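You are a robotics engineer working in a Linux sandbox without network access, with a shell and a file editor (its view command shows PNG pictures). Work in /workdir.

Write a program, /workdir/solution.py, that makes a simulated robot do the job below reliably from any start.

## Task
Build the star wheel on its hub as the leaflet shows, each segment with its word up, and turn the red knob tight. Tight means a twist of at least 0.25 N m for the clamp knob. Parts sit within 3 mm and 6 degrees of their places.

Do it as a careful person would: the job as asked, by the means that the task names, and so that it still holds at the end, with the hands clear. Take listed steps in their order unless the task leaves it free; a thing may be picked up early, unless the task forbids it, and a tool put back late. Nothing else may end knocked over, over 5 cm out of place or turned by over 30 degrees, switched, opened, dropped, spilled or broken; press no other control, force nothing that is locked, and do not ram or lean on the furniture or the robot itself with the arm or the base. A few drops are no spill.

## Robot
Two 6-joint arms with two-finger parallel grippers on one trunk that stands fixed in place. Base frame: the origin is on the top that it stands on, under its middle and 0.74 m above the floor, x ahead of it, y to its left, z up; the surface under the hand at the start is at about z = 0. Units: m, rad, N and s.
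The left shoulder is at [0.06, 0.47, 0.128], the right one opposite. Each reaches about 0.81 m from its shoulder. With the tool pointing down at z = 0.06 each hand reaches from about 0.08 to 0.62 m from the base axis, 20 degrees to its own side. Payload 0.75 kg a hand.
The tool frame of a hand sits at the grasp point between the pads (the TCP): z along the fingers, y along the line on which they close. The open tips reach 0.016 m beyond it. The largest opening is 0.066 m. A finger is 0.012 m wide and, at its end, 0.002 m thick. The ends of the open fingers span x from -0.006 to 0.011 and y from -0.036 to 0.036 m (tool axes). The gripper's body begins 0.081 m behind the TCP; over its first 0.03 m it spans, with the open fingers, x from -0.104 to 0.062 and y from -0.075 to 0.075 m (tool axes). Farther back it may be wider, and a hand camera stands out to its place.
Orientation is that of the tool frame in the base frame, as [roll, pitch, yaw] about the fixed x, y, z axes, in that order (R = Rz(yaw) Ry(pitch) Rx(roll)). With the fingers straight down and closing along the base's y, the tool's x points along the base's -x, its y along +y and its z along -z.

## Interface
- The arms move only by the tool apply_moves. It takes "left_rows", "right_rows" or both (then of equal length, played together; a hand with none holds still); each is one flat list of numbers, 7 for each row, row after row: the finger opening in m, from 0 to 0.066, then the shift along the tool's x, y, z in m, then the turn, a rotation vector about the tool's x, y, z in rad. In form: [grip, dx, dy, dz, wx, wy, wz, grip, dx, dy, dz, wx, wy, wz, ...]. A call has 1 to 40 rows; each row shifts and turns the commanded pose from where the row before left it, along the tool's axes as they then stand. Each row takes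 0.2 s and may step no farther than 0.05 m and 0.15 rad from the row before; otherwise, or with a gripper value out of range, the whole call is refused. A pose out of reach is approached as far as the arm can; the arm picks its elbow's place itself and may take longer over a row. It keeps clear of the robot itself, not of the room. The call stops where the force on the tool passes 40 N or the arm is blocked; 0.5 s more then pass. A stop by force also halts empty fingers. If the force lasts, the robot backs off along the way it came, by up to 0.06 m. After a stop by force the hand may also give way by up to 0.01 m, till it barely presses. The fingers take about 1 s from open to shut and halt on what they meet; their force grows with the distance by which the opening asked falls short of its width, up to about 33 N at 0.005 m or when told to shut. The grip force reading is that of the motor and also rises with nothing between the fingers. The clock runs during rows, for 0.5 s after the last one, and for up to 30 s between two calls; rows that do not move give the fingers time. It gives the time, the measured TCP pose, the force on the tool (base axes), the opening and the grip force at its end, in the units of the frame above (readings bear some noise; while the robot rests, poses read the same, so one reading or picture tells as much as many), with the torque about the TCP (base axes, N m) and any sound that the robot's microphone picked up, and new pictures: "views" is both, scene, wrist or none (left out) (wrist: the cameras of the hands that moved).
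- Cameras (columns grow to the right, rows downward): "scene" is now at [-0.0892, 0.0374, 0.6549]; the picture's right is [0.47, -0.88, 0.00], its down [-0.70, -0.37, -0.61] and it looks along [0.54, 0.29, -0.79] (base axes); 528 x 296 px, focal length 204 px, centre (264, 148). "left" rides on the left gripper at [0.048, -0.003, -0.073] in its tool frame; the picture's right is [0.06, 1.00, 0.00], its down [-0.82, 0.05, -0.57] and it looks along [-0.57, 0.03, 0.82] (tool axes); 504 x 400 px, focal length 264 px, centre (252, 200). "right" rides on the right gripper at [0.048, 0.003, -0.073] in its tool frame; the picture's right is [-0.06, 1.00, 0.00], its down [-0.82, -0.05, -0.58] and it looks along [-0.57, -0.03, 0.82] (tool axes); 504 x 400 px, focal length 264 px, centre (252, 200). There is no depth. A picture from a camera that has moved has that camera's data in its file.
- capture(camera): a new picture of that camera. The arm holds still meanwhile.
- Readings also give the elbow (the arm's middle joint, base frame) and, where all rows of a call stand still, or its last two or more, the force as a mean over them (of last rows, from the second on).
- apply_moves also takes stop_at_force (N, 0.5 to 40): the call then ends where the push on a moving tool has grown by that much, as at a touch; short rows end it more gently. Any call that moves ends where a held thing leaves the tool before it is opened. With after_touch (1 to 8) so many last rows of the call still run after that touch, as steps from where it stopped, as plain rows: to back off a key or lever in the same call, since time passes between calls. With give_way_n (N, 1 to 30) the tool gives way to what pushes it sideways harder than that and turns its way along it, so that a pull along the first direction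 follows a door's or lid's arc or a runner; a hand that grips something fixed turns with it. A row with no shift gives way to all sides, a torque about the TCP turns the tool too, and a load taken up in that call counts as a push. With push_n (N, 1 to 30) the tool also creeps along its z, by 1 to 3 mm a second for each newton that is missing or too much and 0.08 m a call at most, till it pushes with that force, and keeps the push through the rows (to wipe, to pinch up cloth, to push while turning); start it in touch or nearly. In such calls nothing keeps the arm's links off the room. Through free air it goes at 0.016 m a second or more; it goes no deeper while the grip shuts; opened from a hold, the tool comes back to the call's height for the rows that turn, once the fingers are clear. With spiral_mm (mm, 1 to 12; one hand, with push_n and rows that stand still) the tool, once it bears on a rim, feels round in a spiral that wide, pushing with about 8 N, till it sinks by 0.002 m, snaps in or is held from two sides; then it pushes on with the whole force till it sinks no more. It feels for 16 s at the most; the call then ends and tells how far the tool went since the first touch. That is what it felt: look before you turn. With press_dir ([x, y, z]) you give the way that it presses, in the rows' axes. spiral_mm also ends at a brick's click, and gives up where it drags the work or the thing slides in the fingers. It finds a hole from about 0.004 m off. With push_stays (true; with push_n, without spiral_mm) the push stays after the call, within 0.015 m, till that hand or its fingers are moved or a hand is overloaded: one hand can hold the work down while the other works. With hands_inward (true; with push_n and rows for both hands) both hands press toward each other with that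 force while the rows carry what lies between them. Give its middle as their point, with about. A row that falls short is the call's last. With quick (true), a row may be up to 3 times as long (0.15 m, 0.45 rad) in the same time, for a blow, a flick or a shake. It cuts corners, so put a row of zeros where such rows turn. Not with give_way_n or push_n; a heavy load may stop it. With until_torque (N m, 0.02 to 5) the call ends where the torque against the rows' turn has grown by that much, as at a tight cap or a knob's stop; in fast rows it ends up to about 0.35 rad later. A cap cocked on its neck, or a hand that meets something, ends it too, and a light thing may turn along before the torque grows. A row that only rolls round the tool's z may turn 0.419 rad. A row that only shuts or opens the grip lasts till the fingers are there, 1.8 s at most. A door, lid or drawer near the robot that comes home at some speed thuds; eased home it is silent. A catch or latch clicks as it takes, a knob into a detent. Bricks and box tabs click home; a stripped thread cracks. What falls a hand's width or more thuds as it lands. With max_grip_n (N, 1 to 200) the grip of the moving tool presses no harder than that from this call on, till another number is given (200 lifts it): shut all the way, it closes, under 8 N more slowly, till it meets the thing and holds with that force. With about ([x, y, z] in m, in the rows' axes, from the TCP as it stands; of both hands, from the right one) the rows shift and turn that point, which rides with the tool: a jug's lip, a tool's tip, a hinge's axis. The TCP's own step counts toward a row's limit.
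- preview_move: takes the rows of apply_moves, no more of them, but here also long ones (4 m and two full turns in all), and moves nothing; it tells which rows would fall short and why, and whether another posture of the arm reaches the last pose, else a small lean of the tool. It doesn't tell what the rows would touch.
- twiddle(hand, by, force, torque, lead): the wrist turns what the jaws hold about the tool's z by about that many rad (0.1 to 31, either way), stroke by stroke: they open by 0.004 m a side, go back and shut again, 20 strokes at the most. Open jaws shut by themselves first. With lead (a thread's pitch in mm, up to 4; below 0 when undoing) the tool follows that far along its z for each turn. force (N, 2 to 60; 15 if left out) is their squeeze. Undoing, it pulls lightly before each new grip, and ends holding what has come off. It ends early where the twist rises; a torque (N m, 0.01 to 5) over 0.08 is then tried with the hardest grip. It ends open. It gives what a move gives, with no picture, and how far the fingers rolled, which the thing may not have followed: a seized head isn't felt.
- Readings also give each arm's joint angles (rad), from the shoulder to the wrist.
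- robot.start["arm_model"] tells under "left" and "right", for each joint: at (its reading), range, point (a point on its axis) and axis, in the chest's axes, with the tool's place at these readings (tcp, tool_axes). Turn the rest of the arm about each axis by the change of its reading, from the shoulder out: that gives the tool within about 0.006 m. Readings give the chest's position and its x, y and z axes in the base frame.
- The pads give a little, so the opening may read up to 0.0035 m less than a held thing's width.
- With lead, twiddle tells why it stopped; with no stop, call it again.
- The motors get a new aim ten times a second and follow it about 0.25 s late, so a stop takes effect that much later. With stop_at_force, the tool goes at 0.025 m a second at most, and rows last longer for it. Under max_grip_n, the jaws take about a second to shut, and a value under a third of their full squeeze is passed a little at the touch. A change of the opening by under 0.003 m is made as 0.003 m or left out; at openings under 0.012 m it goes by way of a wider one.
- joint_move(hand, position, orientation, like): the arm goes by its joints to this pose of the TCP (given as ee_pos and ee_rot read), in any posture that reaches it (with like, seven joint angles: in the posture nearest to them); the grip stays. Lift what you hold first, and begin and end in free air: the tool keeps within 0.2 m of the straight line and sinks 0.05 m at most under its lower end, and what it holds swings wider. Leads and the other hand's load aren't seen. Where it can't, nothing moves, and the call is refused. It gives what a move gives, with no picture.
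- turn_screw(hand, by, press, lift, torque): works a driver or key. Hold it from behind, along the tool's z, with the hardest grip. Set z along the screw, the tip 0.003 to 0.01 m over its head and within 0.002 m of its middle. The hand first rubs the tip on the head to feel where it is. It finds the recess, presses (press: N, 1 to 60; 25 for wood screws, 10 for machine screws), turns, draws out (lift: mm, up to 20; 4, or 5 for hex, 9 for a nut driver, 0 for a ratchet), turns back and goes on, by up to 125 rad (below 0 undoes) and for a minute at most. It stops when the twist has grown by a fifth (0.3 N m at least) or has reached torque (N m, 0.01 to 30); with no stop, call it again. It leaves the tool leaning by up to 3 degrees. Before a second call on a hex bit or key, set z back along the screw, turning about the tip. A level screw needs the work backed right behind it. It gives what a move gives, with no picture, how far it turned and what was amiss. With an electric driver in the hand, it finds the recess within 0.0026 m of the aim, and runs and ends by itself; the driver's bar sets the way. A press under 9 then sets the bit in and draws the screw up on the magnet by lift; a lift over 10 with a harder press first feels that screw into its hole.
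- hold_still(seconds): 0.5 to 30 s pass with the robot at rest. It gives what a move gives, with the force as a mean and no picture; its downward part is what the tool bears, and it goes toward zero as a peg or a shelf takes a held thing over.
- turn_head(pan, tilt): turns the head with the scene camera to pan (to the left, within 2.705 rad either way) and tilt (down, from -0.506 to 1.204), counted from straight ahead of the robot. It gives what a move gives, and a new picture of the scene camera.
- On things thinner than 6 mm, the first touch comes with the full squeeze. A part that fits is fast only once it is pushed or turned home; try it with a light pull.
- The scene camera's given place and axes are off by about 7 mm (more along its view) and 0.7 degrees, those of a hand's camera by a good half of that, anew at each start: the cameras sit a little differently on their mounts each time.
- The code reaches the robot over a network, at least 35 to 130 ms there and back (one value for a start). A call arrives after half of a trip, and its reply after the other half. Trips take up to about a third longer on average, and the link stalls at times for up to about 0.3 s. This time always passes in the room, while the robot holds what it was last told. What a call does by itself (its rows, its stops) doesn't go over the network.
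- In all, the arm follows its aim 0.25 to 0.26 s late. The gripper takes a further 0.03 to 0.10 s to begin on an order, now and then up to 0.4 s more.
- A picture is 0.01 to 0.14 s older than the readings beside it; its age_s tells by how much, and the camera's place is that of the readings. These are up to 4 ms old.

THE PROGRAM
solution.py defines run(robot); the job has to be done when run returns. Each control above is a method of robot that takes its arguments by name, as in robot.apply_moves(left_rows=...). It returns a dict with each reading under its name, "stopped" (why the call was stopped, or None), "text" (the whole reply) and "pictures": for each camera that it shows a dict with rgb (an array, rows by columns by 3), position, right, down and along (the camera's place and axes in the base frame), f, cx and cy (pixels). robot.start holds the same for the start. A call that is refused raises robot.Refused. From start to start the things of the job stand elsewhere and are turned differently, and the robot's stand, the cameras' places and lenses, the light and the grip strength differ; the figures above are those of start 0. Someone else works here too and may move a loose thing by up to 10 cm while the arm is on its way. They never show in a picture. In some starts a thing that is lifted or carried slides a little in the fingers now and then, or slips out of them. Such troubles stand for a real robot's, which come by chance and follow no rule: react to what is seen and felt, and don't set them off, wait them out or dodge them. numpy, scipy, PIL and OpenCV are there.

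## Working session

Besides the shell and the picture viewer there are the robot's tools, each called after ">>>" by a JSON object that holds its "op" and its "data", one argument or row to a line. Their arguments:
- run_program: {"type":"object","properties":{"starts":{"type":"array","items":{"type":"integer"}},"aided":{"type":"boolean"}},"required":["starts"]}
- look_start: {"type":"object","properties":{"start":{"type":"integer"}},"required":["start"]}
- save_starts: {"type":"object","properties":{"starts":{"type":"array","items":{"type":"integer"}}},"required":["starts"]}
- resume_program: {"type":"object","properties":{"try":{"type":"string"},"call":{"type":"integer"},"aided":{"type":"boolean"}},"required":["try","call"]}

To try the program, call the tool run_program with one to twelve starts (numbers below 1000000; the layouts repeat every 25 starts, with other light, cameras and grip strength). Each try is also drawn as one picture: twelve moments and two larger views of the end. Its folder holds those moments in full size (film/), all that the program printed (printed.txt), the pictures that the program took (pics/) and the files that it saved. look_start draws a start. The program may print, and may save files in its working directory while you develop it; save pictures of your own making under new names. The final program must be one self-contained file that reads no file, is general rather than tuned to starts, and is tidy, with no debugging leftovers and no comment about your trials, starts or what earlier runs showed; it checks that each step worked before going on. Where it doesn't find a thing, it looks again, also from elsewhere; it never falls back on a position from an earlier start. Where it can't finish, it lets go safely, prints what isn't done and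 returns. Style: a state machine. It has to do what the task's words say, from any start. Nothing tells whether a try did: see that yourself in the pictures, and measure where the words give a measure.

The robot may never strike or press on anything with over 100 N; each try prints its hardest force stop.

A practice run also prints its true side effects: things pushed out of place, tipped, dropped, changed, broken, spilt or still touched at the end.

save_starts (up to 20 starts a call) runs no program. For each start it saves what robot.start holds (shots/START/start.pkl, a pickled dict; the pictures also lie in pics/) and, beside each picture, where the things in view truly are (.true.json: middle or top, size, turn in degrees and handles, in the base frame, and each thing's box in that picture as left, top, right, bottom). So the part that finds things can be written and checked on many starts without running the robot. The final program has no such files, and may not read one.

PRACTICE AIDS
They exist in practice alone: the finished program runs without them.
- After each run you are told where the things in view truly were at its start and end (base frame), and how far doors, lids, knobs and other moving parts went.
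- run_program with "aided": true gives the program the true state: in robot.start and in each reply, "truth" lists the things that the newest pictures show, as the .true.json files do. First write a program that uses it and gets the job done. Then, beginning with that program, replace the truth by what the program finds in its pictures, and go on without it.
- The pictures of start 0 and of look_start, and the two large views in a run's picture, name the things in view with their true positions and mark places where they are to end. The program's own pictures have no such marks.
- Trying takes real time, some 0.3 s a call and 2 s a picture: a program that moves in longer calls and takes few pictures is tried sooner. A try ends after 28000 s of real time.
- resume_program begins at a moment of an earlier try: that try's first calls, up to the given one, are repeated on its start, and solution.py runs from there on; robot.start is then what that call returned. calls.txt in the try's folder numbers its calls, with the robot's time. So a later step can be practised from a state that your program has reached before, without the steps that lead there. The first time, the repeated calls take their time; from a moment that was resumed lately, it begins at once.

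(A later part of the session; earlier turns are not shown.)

```bash
cd /workdir && cat src/50_arm.py src/60_bench.py src/65_scene.py
```

```text
# ---------------------------------------------------------------- moving the arm

class Trouble(Exception):
    """A step didn't go as planned."""


def read_pose(reply, side="left"):
    return pose(Rotation.from_euler("xyz", reply[side + "_ee_rot"]).as_matrix(), reply[side + "_ee_pos"])


def rows_between(poses, grip):
    return [float(x) for a, b in zip(poses, poses[1:]) for x in (grip, *to_step(inverse(a) @ b))]


class Arm:
    """The left arm.  Its joints trail their command by a dead band, so the command leads them by as much."""
    DEAD_BAND = np.array([0.0055, 0.0115, 0.007, 0.0025, 0.0025, 0.006])
    STIFFNESS = np.array([92.0, 200.0, 225.0, 50.0, 83.0, 22.0])

    def __init__(self, robot, survey):
        self.robot, self.survey, self.grip = robot, survey, OPEN
        self.bias = np.array([0, -0.008, -0.003, 0, 0, 0])
        self.read(robot.start)
        self.command = self.q.copy()

    def read(self, reply):
        self.reply, self.width, self.force = reply, reply["left_width"], np.array(reply["left_force"])
        q, T = np.delete(reply["left_joint angles"], 2), read_pose(reply)
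        F, weight = forward(q), np.repeat([6.0, 1.0], 3)
        miss = np.r_[T[:3, 3] - F[:3, 3], rot_vector(T[:3, :3] @ F[:3, :3].T)] * weight
        J = jacobian(q, F[:3, 3]) * weight[:, None]
        self.q = q + np.linalg.solve(J.T @ J + np.eye(6), J.T @ miss)

    @property
    def tool(self):
        return self.survey.tool(self.q)

    def play(self, commands, pace=1.0, **options):
        """Plays joint commands as rows.  Returns why the arm stopped short, or None."""
        steps = [self.command]
        for q in commands:
            turn = q - steps[-1]
            sizes = np.array([jacobian(p, forward(p)[:3, 3]) @ turn for p in np.linspace(steps[-1], q, 5)])
            n = int(max(length(sizes[:, :3]).max() / 0.044, length(sizes[:, 3:]).max() / 0.135, np.abs(turn).max() / 0.14) / pace) + 1
            steps += list(np.linspace(steps[-1], q, n + 1)[1:])
        for first in range(0, len(steps) - 1, 40):
            chunk = steps[first:first + 41]
            self.read(self.robot.apply_moves(left_rows=rows_between([forward(q) for q in chunk], self.grip), **options))
            self.command = chunk[-1]
            stop = self.reply["stopped"] or ("out of reach" if "out of reach" in self.reply["text"] else None)
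            if stop:
                self.command = self.q.copy()
                return stop
        return None

    def follow(self, path, pace=1.0, bearing=0.0, **options):
        """Takes the joints along a path, the fingertips bearing down with so many newtons."""
        commands, last, lead = [], self.q, np.clip(self.command - self.q - self.bias, -self.DEAD_BAND, self.DEAD_BAND)
        for q in path:
            lead = np.clip(lead + 5 * (q - last), -self.DEAD_BAND, self.DEAD_BAND)
            commands.append(q + self.bias + lead + bearing * self.per_newton(q, PINCH))
            last = q
        stop = self.play(commands, pace, **options)
        if not stop and not bearing:
            self.bias = np.clip(self.bias + 0.6 * (last - self.q), -0.035, 0.035)
        return stop

    def nudge(self, change, **options):
        """Moves the joints a little, first taking up the dead band of those that turn round."""
        way = np.sign(change) * np.clip(np.abs(change) / 0.001, 0, 1)
        slack = np.maximum(0.7 * self.DEAD_BAND - np.sign(change) * (self.command - self.q - self.bias), 0)
        return self.play([self.command + change + way * slack], **options)

    def miss(self, target, point):
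        """The shift of a point of the tool, and the turn, that are lacking to a true pose."""
        T = self.tool
        return np.r_[apply(target, point) - apply(T, point), rot_vector(target[:3, :3] @ T[:3, :3].T)]

    def correction(self, miss, point):
        """Joint changes that make up for a miss, sparing the joints with much friction."""
        weight = 1 / np.array([0.0002, 0.0002, 0.0006, 0.006, 0.006, 0.003])
        J = jacobian(self.q, apply(forward(self.q), point)) * weight[:, None]
        against = np.linalg.solve(J, miss * weight) * (self.command - self.q - self.bias) < 0
        cost = np.where(against, self.DEAD_BAND / 0.004, 0.3) / 0.004
        return np.linalg.solve(J.T @ J + np.diag(cost ** 2), J.T @ (miss * weight))

    def settle(self, target, point=PINCH, within=0.0006, tries=8):
        for _ in range(tries):
            miss = self.miss(target, point)
            if length(miss / (1, 1, 2, 25, 25, 15)) < within:
                return True
            if self.nudge(self.correction(miss, point)):
                raise Trouble("the hand met something")
        return False

    def per_newton(self, q, point):
        """How far the command has to lead the joints for each newton with which a point presses down."""
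        return -jacobian(q, apply(forward(q), point))[2] / self.STIFFNESS

    def press(self, force, point):
        """Bears straight down on what the fingers touch."""
        per_newton = self.per_newton(self.q, point)
        command, lacking = self.q + self.bias, 0.8 * force
        for _ in range(4):
            command = command + per_newton * lacking
            if self.play([(self.command + command) / 2, command]):
                raise Trouble("pressing down was stopped")
            lacking = np.clip(force - self.force[2], -8, 8)
            if abs(lacking) < 3.5:
                break

    def relax(self):
        self.play([self.q + self.bias])

    def roll(self, angle, **options):
        """Turns the hand about its own axis, clockwise as seen from behind."""
        return self.play([self.command - np.eye(6)[5] * angle], **options)

    def twist(self):
        """The torque that resists a clockwise roll, as a mean of a few readings."""
        torques = []
        for _ in range(3):
            torques.append(-read_pose(self.reply)[:3, 2] @ self.reply["left_ft_torque"])
            self.play([self.command])
        return np.mean(torques)

    def set_grip(self, opening, **options):
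        self.grip = opening
        self.play([self.command], **options)

    def look(self):
        view = View(self.robot.capture(camera="left")["pictures"]["left"])
        view.joints, view.camera = self.q, self.tool @ self.survey.mount()
        self.mask_fingers(view)
        return view

    def mask_fingers(self, view):
        corners = np.array([(0.0086, 0, 0.016), (-0.0005, 0, 0.016), (-0.0243, 0.0062, -0.0535),
                            (0.0212, 0.0195, -0.0372)]) + (0, self.width / 2, 0)
        for side in (1, -1):
            front, back, heel, ridge = view.project(apply(inverse(self.survey.mount()), corners * (1, side, 1)))
            outline = [front, back, heel + 0.2 * (heel - back), heel + (side * 600, 80), ridge + (side * 600, -10), ridge]
            outline = [np.round(outline).astype(np.int32)]
            cv2.fillPoly(view.free, outline, 0)
            cv2.polylines(view.free, outline, True, 0, 7)


# ---------------------------------------------------------------- what is on the bench

IDENTITY = np.eye(4)
NEEDED = {"hub": 1, "green": 3, "spacer": 3, "white": 3, "knob": 1}
SPOT_HEIGHT = {"hub": 0.025, "green": 0.01, "spacer": 0.018, "white": 0.01, "knob": 0.03}


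def spread(shift, turn):
    return np.diag(np.square(np.r_[np.broadcast_to(shift, 3), np.broadcast_to(turn, 3)]))


def slot_pose(slot, z):
    return flat(0, 0, slot * 2 * PI / 3, z)


class Thing:
    """A loose thing.  It is measured once the hand camera has fitted it at its present place."""

    def __init__(self, kind, index):
        self.kind, self.index, self.measured, self.fetched, self.tried = kind, index, False, False, []

    def cost(self, grip):
        """Grips like those that have failed on it cost more."""
        return grip.cost + 0.4 * sum(np.abs(grip.tool - other.tool).max() < 0.05 for other in self.tried)


class Bench:
    """The loose things, and the parts that sit on the hub."""

    def __init__(self, survey):
        self.survey, self.things, self.seated = survey, [], []

    def of_kind(self, kind):
        return [thing for thing in self.things if thing.kind == kind]

    @property
    def hub(self):
        return next(iter(self.of_kind("hub")), None)

    def count_seated(self, kind):
        return sum(part == kind for part, _ in self.seated)

    def count_missing(self, kind):
        return NEEDED[kind] - self.count_seated(kind) - len(self.of_kind(kind))

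    def next_kind(self):
        """The kind of part that the leaflet asks for now; None once the knob is on."""
        return next((kind for kind in SEAT if self.count_seated(kind) < NEEDED[kind]), None)

    def free_slots(self, kind):
        """A slot is a turn about the hub's axis, in thirds."""
        return [slot for slot in (np.arange(6) / 2 if kind == "knob" else range(3)) if (kind, slot) not in self.seated]

    def place(self, thing):
        return self.survey.places[thing.index]

    def centre(self, thing):
        return middle(thing.kind, self.place(thing))

    def add(self, kind, T):
        self.things.append(Thing(kind, self.survey.add_place(T)))
        return self.things[-1]

    def add_spot(self, kind, xy):
        self.add(kind, flat(*(xy - MIDDLE[kind][:2]), 0))

    def is_double(self, thing):
        return any(other is not thing and other.measured and length(self.centre(other) - self.centre(thing)) < 0.015
                   for other in self.things)

    def renew(self, thing, T=None):
        """Starts a new place for a thing that may have moved."""
        thing.index = self.survey.add_place(self.place(thing) if T is None else T)

    def members_of(self, kind):
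        """The bodies that make up a thing.  The knob turns, so it is left out of the hub's."""
        parts = [(part, slot_pose(slot, SEAT[part])) for part, slot in self.seated if kind == "hub" and part != "knob"]
        return [(kind, IDENTITY)] + parts

    def members(self, thing):
        return self.members_of(thing.kind)

    def bodies(self, skip=None):
        return [(kind, self.place(thing) @ T) for thing in self.things if thing is not skip
                for kind, T in self.members(thing)]

    def visible_share(self, view, members, T, others):
        """How much of some bodies, at the world pose T, a view shows."""
        to_camera = inverse(view.camera)
        shown = view.visible_edges(members, to_camera @ T, [(kind, to_camera @ B) for kind, B in others])[0]
        return len(shown) / max(len(view.visible_edges(members, to_camera @ T, framed=False)[0]), 1)

    def observe(self, view, thing, extra=(), least=0.3):
        """Measures a thing in a hand picture.  True: done.  False: it isn't there.  None: the picture can't tell."""
        view.camera = self.survey.tool(view.joints) @ self.survey.mount()
        members, others = self.members(thing), self.bodies(thing) + list(extra)
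        if length(self.centre(thing) - view.camera[:3, 3]) > 0.36:
            return None
        if self.visible_share(view, members, self.place(thing), others) < (least if thing.measured else 0.7):
            return None
        others = [(kind, inverse(view.camera) @ B) for kind, B in others]
        if thing.measured and self.refit(view, thing, others):
            return True
        old = thing.index
        self.renew(thing, self.hunt(view, thing))
        if self.refit(view, thing, others, 60):
            thing.measured = True
            return True
        thing.index = old
        return False

    def hunt(self, view, thing):
        """The best match near a thing's place, at any turn."""
        members, centre, offset = self.members(thing), self.centre(thing), np.array(MIDDLE[thing.kind]) * (-1, -1, 0)
        period = 2 * PI if len(members) > 1 else PERIOD[thing.kind]
        found = view.sweep(members, [flat(*centre[:2], yaw) @ pose(p=offset) for yaw in np.arange(0, period, PI / 30)],
                           0.036, 0.003)[1]
        turns = [found @ pose(p=-offset) @ flat(0, 0, a) @ pose(p=offset) for a in np.linspace(-0.08, 0.08, 7)]
        return view.sweep(members, turns, 0.004, 0.001)[1]

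    def height_on_hub(self, view, kind, slots):
        """How high a picture shows a part on the hub's pins or thread, and its slot; None if it shows none."""
        hub = inverse(view.camera) @ self.place(self.hub)
        others = [(part, hub @ T) for part, T in self.members(self.hub)]
        best = (0, None)
        for z, slot in itertools.product(np.arange(SEAT[kind], ENTRY[kind] + 0.002, 0.003), slots):
            guess = hub @ slot_pose(slot, z)
            fit = view.fit([(kind, IDENTITY)], guess, spread((0.0008, 0.0008, 0.002), 0.02), others, 4)
            found = middle(kind, inverse(hub) @ fit.T)
            if fit.share > max(best[0], 0.68) and fit.hits > 25 and length((found - middle(kind, slot_pose(slot, z)))[:2]) < 0.002:
                best = (fit.share + 0.05, (found[2] - MIDDLE[kind][2], slot))
        return best[1]

    def refit(self, view, thing, others, hits=30):
        guess, doubt = self.survey.predict(view.joints, thing.index)
        known = np.minimum(np.sqrt(np.diag(doubt)), [0.004] * 3 + [0.05] * 3) / np.sqrt(np.diag(doubt))
        loose = doubt * np.outer(known, known) + spread((0.002, 0.002, 0.0005), (0.003, 0.003, 0.04))
        fit = view.fit(self.members(thing), guess, loose, others, 7)
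        if fit.share < 0.68 or fit.hits < hits:
            return False
        miss = to_step(inverse(guess) @ fit.measured)
        if miss @ np.linalg.solve(np.eye(6) + fit.information @ doubt, fit.information) @ miss > 30:
            found = view.camera @ fit.T
            self.renew(thing, flat(*found[:2, 3], heading(found[:, 0])))
        self.survey.add_sighting(view.joints, thing.index, fit)
        self.survey.solve()
        return True


# ---------------------------------------------------------------- the scene camera

class Scene:
    """The head's camera: it shows the furniture, and roughly where things are."""
    CUBE = np.array(list(itertools.product((-1, 1), repeat=3)))

    def __init__(self, arm, bench, room):
        self.arm, self.bench, self.room, self.fix = arm, bench, room, IDENTITY

    def look(self):
        view = View(self.arm.robot.capture(camera="scene")["pictures"]["scene"])
        view.camera = self.fix @ view.camera
        (T, places, _), corner = chain(self.arm.q), arm_corner(self.arm.q)
        for a, b, radius in ((SHOULDER * (1, 1, 0.3), SHOULDER, 0.05), (SHOULDER, corner, 0.022), (corner, places[2], 0.033),
                             (places[2], places[3], 0.033)):
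            view.cover(np.vstack([a + radius * self.CUBE, b + radius * self.CUBE]), 2)
        view.cover(apply(T, np.vstack([HAND_BALLS[:, :3], finger_points(OPEN)])), 10)
        return view

    def find_furniture(self, view):
        plan = Plan(view, 0.0)
        self.room.wall = plan.wall()
        self.room.leaflet = plan.leaflet(self.room.wall)

    def align(self, view):
        """Corrects the camera's given pose by the things that the hand has measured."""
        guess = inverse(view.camera)
        about_camera, about_waist = adjoint(view.camera), adjoint(pose(p=SHOULDER))[:, 5]
        doubt = about_camera @ spread(0.008, 0.012) @ about_camera.T + 0.025 ** 2 * np.outer(about_waist, about_waist)
        fit = view.fit(self.bench.bodies(), guess, doubt, reach=7)
        if fit.share > 0.6:
            self.fix, view.camera = inverse(fit.T) @ guess @ self.fix, inverse(fit.T)
            self.find_furniture(view)
            self.room.doubt = 0.006

    def vanished(self):
        """The things at whose places the bare mat shows."""
        plan = Plan(self.look(), 0.008)
        cells = [length(plan.xy - self.bench.centre(thing)[:2]) < 0.012 for thing in self.bench.things]
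        return [thing for thing, near in zip(self.bench.things, cells) if plan.mat[near].sum() > 0.8 * near.sum()]

    def on_table(self, xy):
        points = np.dstack([xy, np.zeros(xy.shape[:2])])
        ahead = self.room.leaflet is None or apply(inverse(self.room.leaflet), points)[..., 0] < -0.003
        return ahead & (apply(inverse(self.room.wall), points)[..., 1] < 0) & (xy[..., 0] > -0.02) \
            & (length(xy - SHOULDER[:2]) > 0.115) & (length(xy) > 0.07)

    def spots(self, view, kinds):
        """Places where a picture shows an unknown thing of one of these kinds, the likeliest first."""
        for kind, T in self.bench.bodies():
            view.cover(apply(T, body_points(kind)), 2)
        found = []
        for kind in kinds:
            colours = {kind} | {part for part, _ in self.bench.seated if kind == "hub"}
            for score, xy in Plan(view, SPOT_HEIGHT[kind]).spots(kind, colours, self.on_table):
                found.append((score - 2.5 * max(length(xy - SHOULDER[:2]) - 0.5, 0) - 0.5 * (xy[1] < -0.1), kind, xy))
        return [(kind, xy) for _, kind, xy in sorted(found, key=lambda spot: -spot[0])]
```

```bash
cd /workdir && cat src/70_hand.py src/75_planner.py src/78_fitting.py
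```

```text
# ---------------------------------------------------------------- going places, looking and gripping

class Grip:
    """A way to take a thing: the tool's pose in the thing's frame, and the jaws' opening before and after."""

    def __init__(self, tool, width, opening, cost):
        self.tool, self.width, self.opening, self.cost = tool, width, opening, cost


def grips(kind, for_fitting):
    """The grips of a kind of thing, the best first.  Those for fitting leave room for the rest of the wheel."""
    if kind == "spacer":
        pinches = [((0.0325, 0, 0.018), a, 0.027, 0.042, 0) for a in (PI / 2, -PI / 2)]
    elif kind == "knob":
        pinches = [(np.r_[polar(-PINCH[0], a), 0.023], a, 0.038, 0.056, 0) for a in (np.arange(6) + 0.5) * PI / 3]
    elif kind == "hub":
        pinches = [((0, 0, 0.058), a, 0.016, 0.028, 0) for a in np.arange(12) * PI / 6]
    else:
        tooth, opening = (0.033, 0.05) if kind == "green" else (0.05, OPEN)
        wing = 0.016 if kind == "green" else 0.024
        pinches = [((0.0608, 0, z), a, tooth, opening, cost + 0.3 * (a == 0))
                   for a in (PI, 0) for z, cost in ((0.004, 0), (0.007, 0.5))[:1 if for_fitting else 2]]
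        pinches += [(rot_z(side * PI / 3) @ (0.0608, -side * (0.001 + wing / 2), z), side * PI / 3 + a, wing, wing + 0.016, cost)
                    for side in (1, -1) for a in (0, PI) for z, cost in ((0.004, 0.3), (0.007, 0.7)) if not for_fitting]
    pitches = (0, 10, -10, 20, -20) + (() if for_fitting else (30, -30, 40, -40, 50, -50))
    found = []
    for (point, yaw, width, opening, cost), pitch, roll in itertools.product(pinches, np.radians(pitches), (0, 0.1, -0.1, 0.2, -0.2)):
        tool = hand_pose(point, yaw, pitch, roll)
        tool = moved(tool, dz=max(0.0035 - apply(tool, finger_points(opening))[:, 2].min(), 0))
        bite = SOLIDS[kind][-1].z1 - max(apply(tool, PINCH + (0, side * width / 2, 0))[2] for side in (1, -1))
        tool = moved(tool, *(tool[:2, 2] * min(bite, 0.007) * (kind in ("green", "white"))))
        clear = min(solid.distance(apply(tool, finger_points(opening))).min() for solid in SOLIDS[kind])
        if clear > 0.0025 and bite > 0.0035:
            found.append(Grip(tool, width, opening, cost + abs(pitch) + 4 * abs(roll)))
    return sorted(found, key=lambda grip: grip.cost)


def drags(kind):
    """Ways to set both fingertips on a flat part, to slide it over the mat.  They have no width."""
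    found = []
    for yaw, pitch in itertools.product(np.arange(16) * PI / 8, np.radians((0, 20, -20, 35, -35, 50, -50))):
        tool = hand_pose((0.045, 0, SOLIDS[kind][0].z1 + 0.0045 * abs(np.sin(pitch))), yaw, pitch)
        found.append(Grip(tool, None, 0.02, 0.4 + 0.3 * abs(pitch)))
    return found


class Hand:
    """The left hand in the room, with what it holds."""
    AIMS = ((0, -0.47, 0.0), (0, -0.3, 0.05), (0.5, -0.47, 0.15), (-0.5, -0.47, 0.15), (0, 0.1, 0.2), (0, 0.4, 0.3))

    def __init__(self, arm, bench, room):
        self.arm, self.bench, self.room, self.survey = arm, bench, room, arm.survey
        self.kind = self.load = self.grip = None

    def holds(self):
        return self.kind is not None and self.arm.grip == 0 and abs(self.arm.width - self.grip.width) < 0.007

    def take(self, kind, grip):
        self.arm.set_grip(0.0)
        if abs(self.arm.width - grip.width) > 0.005:
            raise Trouble("the fingers didn't close on the part")
        self.kind, self.grip, self.load = kind, grip, inverse(grip.tool)

    def release(self, opening):
        self.kind = None
        self.arm.set_grip(opening)

    def put_down_here(self):
        """Lowers what the hand still holds till it touches, and lets go."""
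        if self.holds():
            lowest = apply(self.arm.tool @ self.load, body_points(self.kind))[:, 2].min()
            self.shift(moved(self.arm.tool, dz=-lowest), 0.004, stop_at_force=10)
        self.release(min(OPEN, self.arm.width + 0.012))

    def check_load(self, view):
        if not self.holds():
            raise Trouble("the part is no longer in the hand")
        if self.kind != "hub" and not self.measure_load(view):
            print("    load not seen")

    def carried(self, T):
        return [] if self.kind is None else [(self.kind, T @ self.load)]

    def gap(self, q, bodies=None, opening=None, floor=True, loaded=True):
        bodies = self.bench.bodies() if bodies is None else bodies
        load = apply(self.load, body_points(self.kind)) if self.kind and loaded else None
        return self.room.clearance(q + self.survey.joint_errors(q), opening or self.arm.width, bodies, load, floor)

    def fits(self, T, margin, **options):
        q = self.survey.joints(T)
        return q is not None and self.gap(q, **options) > margin

    def straight(self, start, goal, step=0.015):
        """Joint angles along a straight move of the tool; None if some are out of reach."""
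        turn, shift = rot_vector(start[:3, :3].T @ goal[:3, :3]), goal[:3, 3] - start[:3, 3]
        n = int(max(length(shift) / step, length(turn) / 0.1)) + 1
        path = [self.survey.joints(pose(start[:3, :3] @ rot_matrix(t * turn), start[:3, 3] + t * shift))
                for t in np.arange(1, n + 1) / n]
        return None if any(q is None for q in path) else path

    def shift(self, goal, step=0.015, **options):
        """A straight move.  Returns why it stopped short, or None."""
        path = self.straight(self.arm.tool, goal, step)
        if path is None:
            raise Trouble("a place is out of reach")
        return self.arm.follow(path, **options)

    def detours(self, q):
        """Ways out into the open from the joint angles q."""
        T = self.survey.tool(q)
        lifted = [self.survey.joints(moved(T, dz=dz)) for dz in (0.1, 0.05, 0.02) if T[2, 3] + dz < 0.25]
        lifted = [p for p in lifted if p is not None][:1]
        home = np.array([np.clip(q[0], 0.3, 0.9), -0.15, 1.75, 0, 1.55, q[5]])
        return [[q], [q] + lifted, [q, home], [q] + lifted + [home]]

    def route(self, goal):
        start, bodies = self.arm.q, self.bench.bodies()
        ends = [min(0.02, self.gap(q, bodies) - 0.003) for q in (start, goal)]
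        routes = [np.array(a + b[::-1]) for a in self.detours(start) for b in self.detours(goal)]
        for route in sorted(routes, key=lambda r: length(np.diff(r, axis=0) * (2, 2, 2, 1, 1, 0.5)).sum()):
            steps = np.vstack([line(a, b, int(np.abs((b - a) * (2, 2, 2, 1, 1, 0.7)).max() / 0.06) + 1)
                               for a, b in zip(route, route[1:])])
            near = [np.abs(steps - q).max(1) for q in (start, goal)]
            margins = np.minimum(0.02, np.minimum(ends[0] + 0.03 * near[0], ends[1] + 0.03 * near[1]))
            if all(self.gap(q, bodies) > margin for q, margin in zip(steps[1:], margins[1:])):
                return list(route[1:])
        return None

    def rise(self, height):
        """Goes straight up to a height of the fingertips, or as far toward it as the arm reaches."""
        for share in (1, 0.7, 0.45, 0.25):
            goal = moved(self.arm.tool, dz=share * (height - apply(self.arm.tool, PINCH)[2]))
            if goal[2, 3] > self.arm.tool[2, 3] and self.straight(self.arm.tool, goal):
                return self.shift(goal, 0.012)
        return None

    def go(self, T):
        self.travel(self.survey.joints(T))

    def travel(self, goal):
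        route = None if goal is None else self.route(goal)
        if route is None:
            raise Trouble("no free way to a place")
        stop = self.arm.follow(route, 0.7 if self.kind else 1.0)
        if stop:
            raise Trouble(f"a move ended early: {stop}")

    def viewpoint(self, members, T, like, others, rough):
        """A tool pose, turned much like the given one, from which the hand camera sees some bodies well.
        If their place is known only roughly, it leaves room round them."""
        view, mount = View(self.arm.robot.start["pictures"]["left"]), self.survey.mount()
        self.arm.mask_fingers(view)
        target, nearest = middle(members[0][0], T @ members[0][1]), 0.11 + 0.055 * rough + EXTENT[members[0][0]]
        choices = sorted(itertools.product((0, 0.4, -0.4, 0.9, -0.9, 1.6, -1.6, 2.4, -2.4), (0, 0.25, -0.25, 0.5, -0.5, -0.8),
                                           (0, 0.035, 0.07, 0.11), self.AIMS[1::3] if rough else self.AIMS),
                         key=lambda c: 0.5 * abs(c[0]) + abs(c[1]) + 4 * c[2] + c[3][2])
        best = (np.inf, None)
        for turn, pitch, farther, (u, v, cost) in choices:
            cost += 0.5 * abs(turn) + abs(pitch) + 4 * farther
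            if cost > best[0] - 0.1:
                break
            R = rot_z(turn) @ like[:3, :3] @ rot_y(pitch)
            sight = mount[:3, :3] @ (u, v, 1) / length((u, v, 1))
            tool = pose(R, target - R @ (mount[:3, 3] + sight * (nearest + farther)))
            if self.fits(tool, 0.022):
                view.camera = tool @ mount
                cost += 3 * (1 - self.bench.visible_share(view, members, T, others + self.carried(tool)))
                best = min(best, (cost, tool), key=lambda choice: choice[0])
        if best[1] is None:
            raise Trouble("no place to look from")
        return best[1]

    def look_at(self, thing, like):
        """Goes to look at a thing, and measures it.  Returns whether it was found, and the picture."""
        bench = self.bench
        self.go(self.viewpoint(bench.members(thing), bench.place(thing), like, bench.bodies(thing), not thing.measured))
        view = self.arm.look()
        return bench.observe(view, thing, self.carried(self.arm.tool)), view

    def measure_load(self, view):
        """Measures how the held part sits between the fingers.  Returns whether it was seen there."""
        mount, members = self.survey.mount(), [(self.kind, IDENTITY)]
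        pinch = pose(p=PINCH)
        doubt = adjoint(inverse(self.load) @ pinch)
        doubt = doubt @ spread((0.002, 0.001, 0.002), (0.04, 0.06, 0.03)) @ doubt.T
        slips = [(0, 0, 0)] + list(itertools.product((0, 0.005, -0.005), (0, 0.005), (0, 0.15, -0.15, 0.3, -0.3, 0.5, -0.5)))[1:]
        best = None
        for dx, dz, pitch in slips:
            guess = inverse(mount) @ pinch @ pose(rot_y(pitch), (dx, 0, dz)) @ inverse(pinch) @ self.load
            fit = view.fit(members, guess, doubt)
            if best is None or fit.hits * fit.share > best.hits * best.share:
                best = fit
            if best.share > 0.85:
                break
        if best.share < 0.6:
            return False
        self.load = mount @ best.T
        return True



# ---------------------------------------------------------------- choosing grips and places

RELEASE = {"green": SEAT["green"] + 0.001, "spacer": SEAT["spacer"] + 0.012, "white": SEAT["white"] + 0.001, "knob": 0.0855}
SLACK = {"green": 0.014, "spacer": 0.008, "white": 0.014, "knob": 0.014}
HOVER = 0.025

# A thing to take and its grip; with a place, it is put down there first.
Move = collections.namedtuple("Move", "cost thing grip place")
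NO_MOVE = Move(np.inf, None, None, None)


class Planner:
    """Finds grips that the arm can take at both ends of a carry, and places to put a thing in between."""
    MARGIN, DETOUR = 0.004, 0.6

    def __init__(self, hand):
        self.hand, self.bench, self.room = hand, hand.bench, hand.room
        self.fitting = {kind: grips(kind, True) for kind in SEAT}
        self.fetching = {kind: grips(kind, False) for kind in NEEDED}
        self.dragging = {kind: drags(kind) if kind in ("green", "white") else [] for kind in NEEDED}

    def can_take(self, tool, opening, bodies, margin=MARGIN):
        return all(self.hand.fits(moved(tool, dz=dz), margin, bodies=bodies, opening=opening, floor=False, loaded=False)
                   for dz in (0, 0.05, 0.025))

    def can_seat(self, kind, hub, slot, tool, turns=(0,)):
        """Whether a part can go into a slot, with the tool at the given pose in the part's frame."""
        wheel = [(part, hub @ T) for part, T in self.bench.members_of("hub")]
        opening = self.fitting[kind][0].width + SLACK[kind]
        return all(self.hand.fits(hub @ slot_pose(slot, z) @ flat(0, 0, turn) @ tool, self.MARGIN, bodies=[], opening=opening, loaded=False)
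                   for z in (RELEASE[kind], ENTRY[kind] + HOVER) for turn in turns) \
            and self.hand.fits(hub @ slot_pose(slot, RELEASE[kind]) @ tool, -0.002, bodies=wheel, opening=opening, loaded=False)

    def seatings(self, kind, hub, slots):
        """The pairs of grip and slot that the arm can serve, the best grips first."""
        return ((grip, slot) for grip in self.fitting[kind] for slot in slots
                if self.can_seat(kind, hub, slot, grip.tool, (0.1, -0.1)))

    def can_screw(self, hub):
        tools = (hand_pose(hub[:3, 3] + (0, 0, 0.085), heading(hub[:3, 3] - SHOULDER) + a) for a in np.linspace(-2.4, 2.4, 7))
        return all(self.hand.fits(tool, self.MARGIN, bodies=[], opening=0.052, loaded=False) for tool in tools)

    def hub_serves(self, hub):
        """Whether the rest of the job can be done with the hub at this pose."""
        for kind in SEAT:
            slots = self.bench.free_slots(kind)
            for group in [slots] if kind == "knob" else [[slot] for slot in slots]:
                if self.bench.count_seated(kind) < NEEDED[kind] and not any(self.seatings(kind, hub, group)):
                    return False
        return self.can_screw(hub)

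    def fitting_plan(self, kind):
        """The best way to take a loose part straight onto the hub."""
        hub, best = self.bench.place(self.bench.hub), NO_MOVE
        for grip, _ in self.seatings(kind, hub, self.bench.free_slots(kind)):
            if grip.cost > best.cost:
                break
            for thing in self.bench.of_kind(kind):
                if thing.cost(grip) < best.cost and self.can_take(self.bench.place(thing) @ grip.tool, grip.opening, self.bench.bodies(thing)):
                    best = Move(thing.cost(grip), thing, grip, None)
        return best

    def slot_for_load(self):
        kind, hub, tool = self.hand.kind, self.bench.place(self.bench.hub), inverse(self.hand.load)
        slots = [slot for slot in self.bench.free_slots(kind) if self.can_seat(kind, hub, slot, tool)]
        rolls = [abs(self.hand.survey.joints(hub @ slot_pose(slot, RELEASE[kind]) @ tool)[5] - self.hand.arm.q[5]) for slot in slots]
        return slots[int(np.argmin(rolls))] if slots else None

    def free_places(self, kind, near, bodies, turning=True):
        """Flat poses with room round them, those closest to a pose first."""
        offset, points = np.array(MIDDLE[kind]) * (-1, -1, 0), body_points(kind) + (0, 0, 0.001)
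        start, yaw = middle(kind, near), heading(near[:, 0])
        if kind == "hub":
            points = np.vstack([points] + [at_height(polar(WHEEL_RADIUS, line(0, 2 * PI, 24)), z) for z in (0.022, 0.05)])
            shifts = itertools.product(np.arange(-10, 11) * 0.015, np.arange(-10, 11) * 0.015, (0, 0.25, -0.25, 0.45, -0.45))
        else:
            shifts = itertools.product(np.arange(-20, 21) * 0.02, np.arange(-20, 21) * 0.02, np.arange(-8, 9) * PI / 8 if turning else [0])
        shifts = np.array(list(shifts))
        xy = start[:2] + shifts[:, :2]
        reach = length(xy - SHOULDER[:2])
        usable = (reach > 0.19) & (reach < 0.52) & (xy[:, 0] > 0.1) & (xy[:, 1] > min(0.02, start[1]))
        usable[usable] = self.room.distance(at_height(xy[usable], 0.008), bodies) > 0.025
        cost = length(shifts[:, :2]) + 0.04 * np.abs(shifts[:, 2])
        for k in np.flatnonzero(usable)[np.argsort(cost[usable])]:
            T = flat(*xy[k], yaw + shifts[k, 2]) @ pose(p=offset)
            if self.room.distance(apply(T, points), bodies).min() > 0.012:
                yield T

    def good_places(self, kind, near, bodies, turning=True):
        """Free places from which the job can go on well."""
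        if kind == "hub":
            return (T for T in self.free_places(kind, near, bodies) if self.hub_serves(T))
        easy = list(dict.fromkeys(grip for grip, _ in itertools.islice(
            self.seatings(kind, self.bench.place(self.bench.hub), self.bench.free_slots(kind)), 8)))[:3]
        return (T for T in self.free_places(kind, near, bodies, turning)
                if any(all(self.can_take(T @ flat(0, dy, 0) @ grip.tool, grip.opening + 0.006, bodies) for dy in (0.004, -0.004))
                       for grip in easy))

    def can_slide(self, kind, start, goal, bodies):
        points = apply(start, body_points(kind) + (0, 0, 0.001))
        least = min(0.004, self.room.distance(points, bodies).min() - 0.001)
        return all(self.room.distance(points + t * (goal - start)[:3, 3], bodies).min() > least for t in np.linspace(0, 1, 12))

    def fetching_plan(self, thing, lifting):
        """The best way to bring a thing to a better place, by lifting or by dragging it."""
        kind, T, bodies = thing.kind, self.bench.place(thing), self.bench.bodies(thing)
        choices = sorted((self.fetching if lifting else self.dragging)[kind], key=thing.cost)
        usable = list(itertools.islice((grip for grip in choices if self.can_take(T @ grip.tool, grip.opening, bodies)), 6))
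        places = (goal for goal in self.good_places(kind, T, bodies, lifting) if lifting or self.can_slide(kind, T, goal, bodies))
        for place in itertools.islice(places, 60 if usable else 0):
            for grip in usable:
                if grip.cost < usable[0].cost + 0.25 and self.can_take(place @ grip.tool, grip.opening, bodies):
                    return Move(thing.cost(grip) + self.DETOUR * (1 + thing.fetched), thing, grip, place)
        return NO_MOVE

    def next_move(self, kind):
        hub = self.bench.hub
        move = NO_MOVE if self.hub_serves(self.bench.place(hub)) else self.fetching_plan(hub, True)
        if move.cost < 3:
            return move
        move = self.fitting_plan(kind)
        others = [self.fetching_plan(thing, lifting) for thing in self.bench.of_kind(kind) for lifting in (True, False)
                  if move.cost > self.DETOUR + 0.05]
        return min([move] + others, key=lambda move: move.cost)

    def place_for_load(self, near):
        """Where to put down what the hand holds, and the tool's pose there: a good place if there is one, else any."""
        kind, grip, bodies = self.hand.kind, self.hand.grip, self.bench.bodies()
        good = itertools.islice(self.good_places(kind, near, bodies), 150) if self.bench.hub else ()
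        for T in itertools.chain(good, self.free_places(kind, near, bodies)):
            for tool in (T @ inverse(self.hand.load), T @ grip.tool):
                if self.can_take(tool, grip.opening, bodies):
                    return T, tool
        raise Trouble("no place to put the part down")


# ---------------------------------------------------------------- work on the hub

KNOB_TURNS = np.arange(6) / 12
THREAD_PITCH, HOLD_DOWN = 0.0015, 25.0


class Fitting:
    """Puts the held part onto the hub's pins or thread."""
    OFFSETS = 0.0014 * np.array([(0, 0), (0, 0), (1, 0), (-1, 0), (0, 1), (0, -1)])
    PRESS_AT = {"green": 0.056, "spacer": 0.034, "white": 0.04}

    def __init__(self, hand, slot):
        self.hand, self.arm, self.bench, self.kind, self.slot = hand, hand.arm, hand.bench, hand.kind, slot

    def part(self, z):
        return self.bench.place(self.bench.hub) @ slot_pose(self.slot, z)

    def tool(self, z, offset=(0, 0)):
        return self.part(z) @ flat(*offset, 0) @ inverse(self.hand.load)

    def point(self):
        """The middle of the part's holes at its underside, in the tool's frame."""
        return apply(self.hand.load, np.array([0.0 if self.kind == "knob" else HOLES[0][0], 0, 0]))

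    def height(self):
        return apply(self.arm.tool, self.point())[2]

    def is_near(self):
        miss = self.arm.miss(self.tool(ENTRY[self.kind] + 0.006), self.point())
        return length(miss[:3]) < 0.012 and length(miss[3:]) < 0.15

    def enter(self, offset):
        """Lowers the holes over the pins in small steps.  Returns whether they went on."""
        arm, point, entry = self.arm, self.point(), ENTRY[self.kind]
        arm.settle(self.tool(entry + 0.003, offset), point)
        for _ in range(25):
            if arm.nudge(arm.correction(arm.miss(self.tool(self.height() - 0.0013, offset), point), point)):
                raise Trouble("lowering the part was stopped")
            if self.height() < max(entry - 0.009, RELEASE[self.kind]) or arm.force[2] > 8:
                break
        print("    enter", round(self.height(), 4), arm.force)
        self.hand.check_load(arm.look())
        print("    then", round(self.height(), 4))
        return self.height() < entry - 0.0045

    def slide_down(self):
        goal, jams = RELEASE[self.kind], 0
        while self.height() > goal + 0.002 and jams < 3:
            start = self.height()
            if self.hand.shift(self.tool(max(goal, start - 0.018)), 0.004, stop_at_force=14) or self.height() > start - 0.001:
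                jams += 1
                print("    jam", self.height(), self.arm.force)
                self.hand.check_load(self.arm.look())
                self.arm.settle(self.tool(self.height() + 0.001), self.point(), tries=3)

    def press_home(self, kind, z):
        """Pushes a part that hangs on the pins at the height z down with the shut fingers."""
        hand, thickness = self.hand, SOLIDS[kind][0].z1
        spot = apply(self.part(thickness), np.array([self.PRESS_AT[kind], 0, 0]))
        tools = (hand_pose(spot, heading(self.part(0)[:, 0]) + turn) for turn in (0, PI, PI / 2, -PI / 2))
        tool = next((T for T in tools if all(hand.fits(moved(T, dz=dz), 0.0, bodies=[], opening=0.002) for dz in (SEAT[kind], 0.11))), None)
        if tool is None:
            raise Trouble("the part can't be pressed down")
        self.arm.grip = 0.0
        hand.go(moved(tool, dz=max(z + 0.02, 0.11)))
        hand.shift(moved(tool, dz=z + 0.004), 0.008, stop_at_force=12)
        hand.shift(moved(tool, dz=SEAT[kind] - 0.002), 0.004, stop_at_force=15)
        hand.rise(0.125)


class KnobTurner:
    """Turns the knob by rolling the wrist, and bears down meanwhile so that the hub doesn't turn along."""
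    OPENING, TIP_HEIGHT, LOBE, AXIS = 0.052, 0.0071, PI / 3, np.array([0, 0, PINCH[2]])

    def __init__(self, hand, height, slot):
        self.hand, self.arm, self.height = hand, hand.arm, height
        hub = hand.bench.place(hand.bench.hub)
        self.xy, self.yaw = hub[:2, 3], heading((hub @ slot_pose(slot, 0))[:, 0]) + self.LOBE / 2

    def start_pose(self):
        """The tool's pose on the knob's flats that leaves the longest stroke."""
        tools = [pose(rot_z(self.yaw + k * self.LOBE) @ DOWN, (*self.xy, self.height + self.TIP_HEIGHT + PINCH[2])) for k in range(6)]
        rolls = [(self.hand.survey.joints(T), T) for T in tools]
        rolls = [(q[5], T) for q, T in rolls if q is not None and q[5] < 2.8]
        if not rolls:
            raise Trouble("the knob is out of reach")
        return max(rolls, key=lambda roll: roll[0])[1]

    def approach(self):
        self.arm.grip = self.OPENING
        self.hand.go(moved(self.start_pose(), dz=0.05))
        self.arm.settle(moved(self.start_pose(), dz=0.035), self.AXIS, within=0.001)
        if self.hand.shift(moved(self.start_pose(), dz=0.004), 0.006, stop_at_force=15):
            raise Trouble("the fingers met the knob on their way down")

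    def let_go(self):
        if self.arm.grip == 0:
            self.arm.relax()
            self.yaw = heading(self.arm.tool[:, 0])
            self.arm.set_grip(self.OPENING)

    def grasp(self):
        arm = self.arm
        self.let_go()
        tool = self.start_pose()
        path = [self.hand.survey.joints(moved(T, dz=0.004)) for T in (arm.tool, tool)]
        if any(q is None for q in path) or arm.follow(path):
            raise Trouble("the hand can't turn back")
        arm.settle(tool, self.AXIS, within=0.0008)
        arm.set_grip(0.0)
        if not 0.033 < arm.width < 0.045:
            raise Trouble("the fingers didn't find the knob")
        arm.press(HOLD_DOWN, self.AXIS)

    def stroke(self):
        """Returns whether the twist stopped it."""
        start = self.arm.q[5]
        stop = self.arm.roll(start + 2.8, until_torque=0.25)
        self.height = max(SEAT["knob"], self.height - THREAD_PITCH * (start - self.arm.q[5]) / (2 * PI))
        if stop and "torque" not in stop:
            raise Trouble(f"turning the knob was stopped: {stop}")
        return bool(stop)
```

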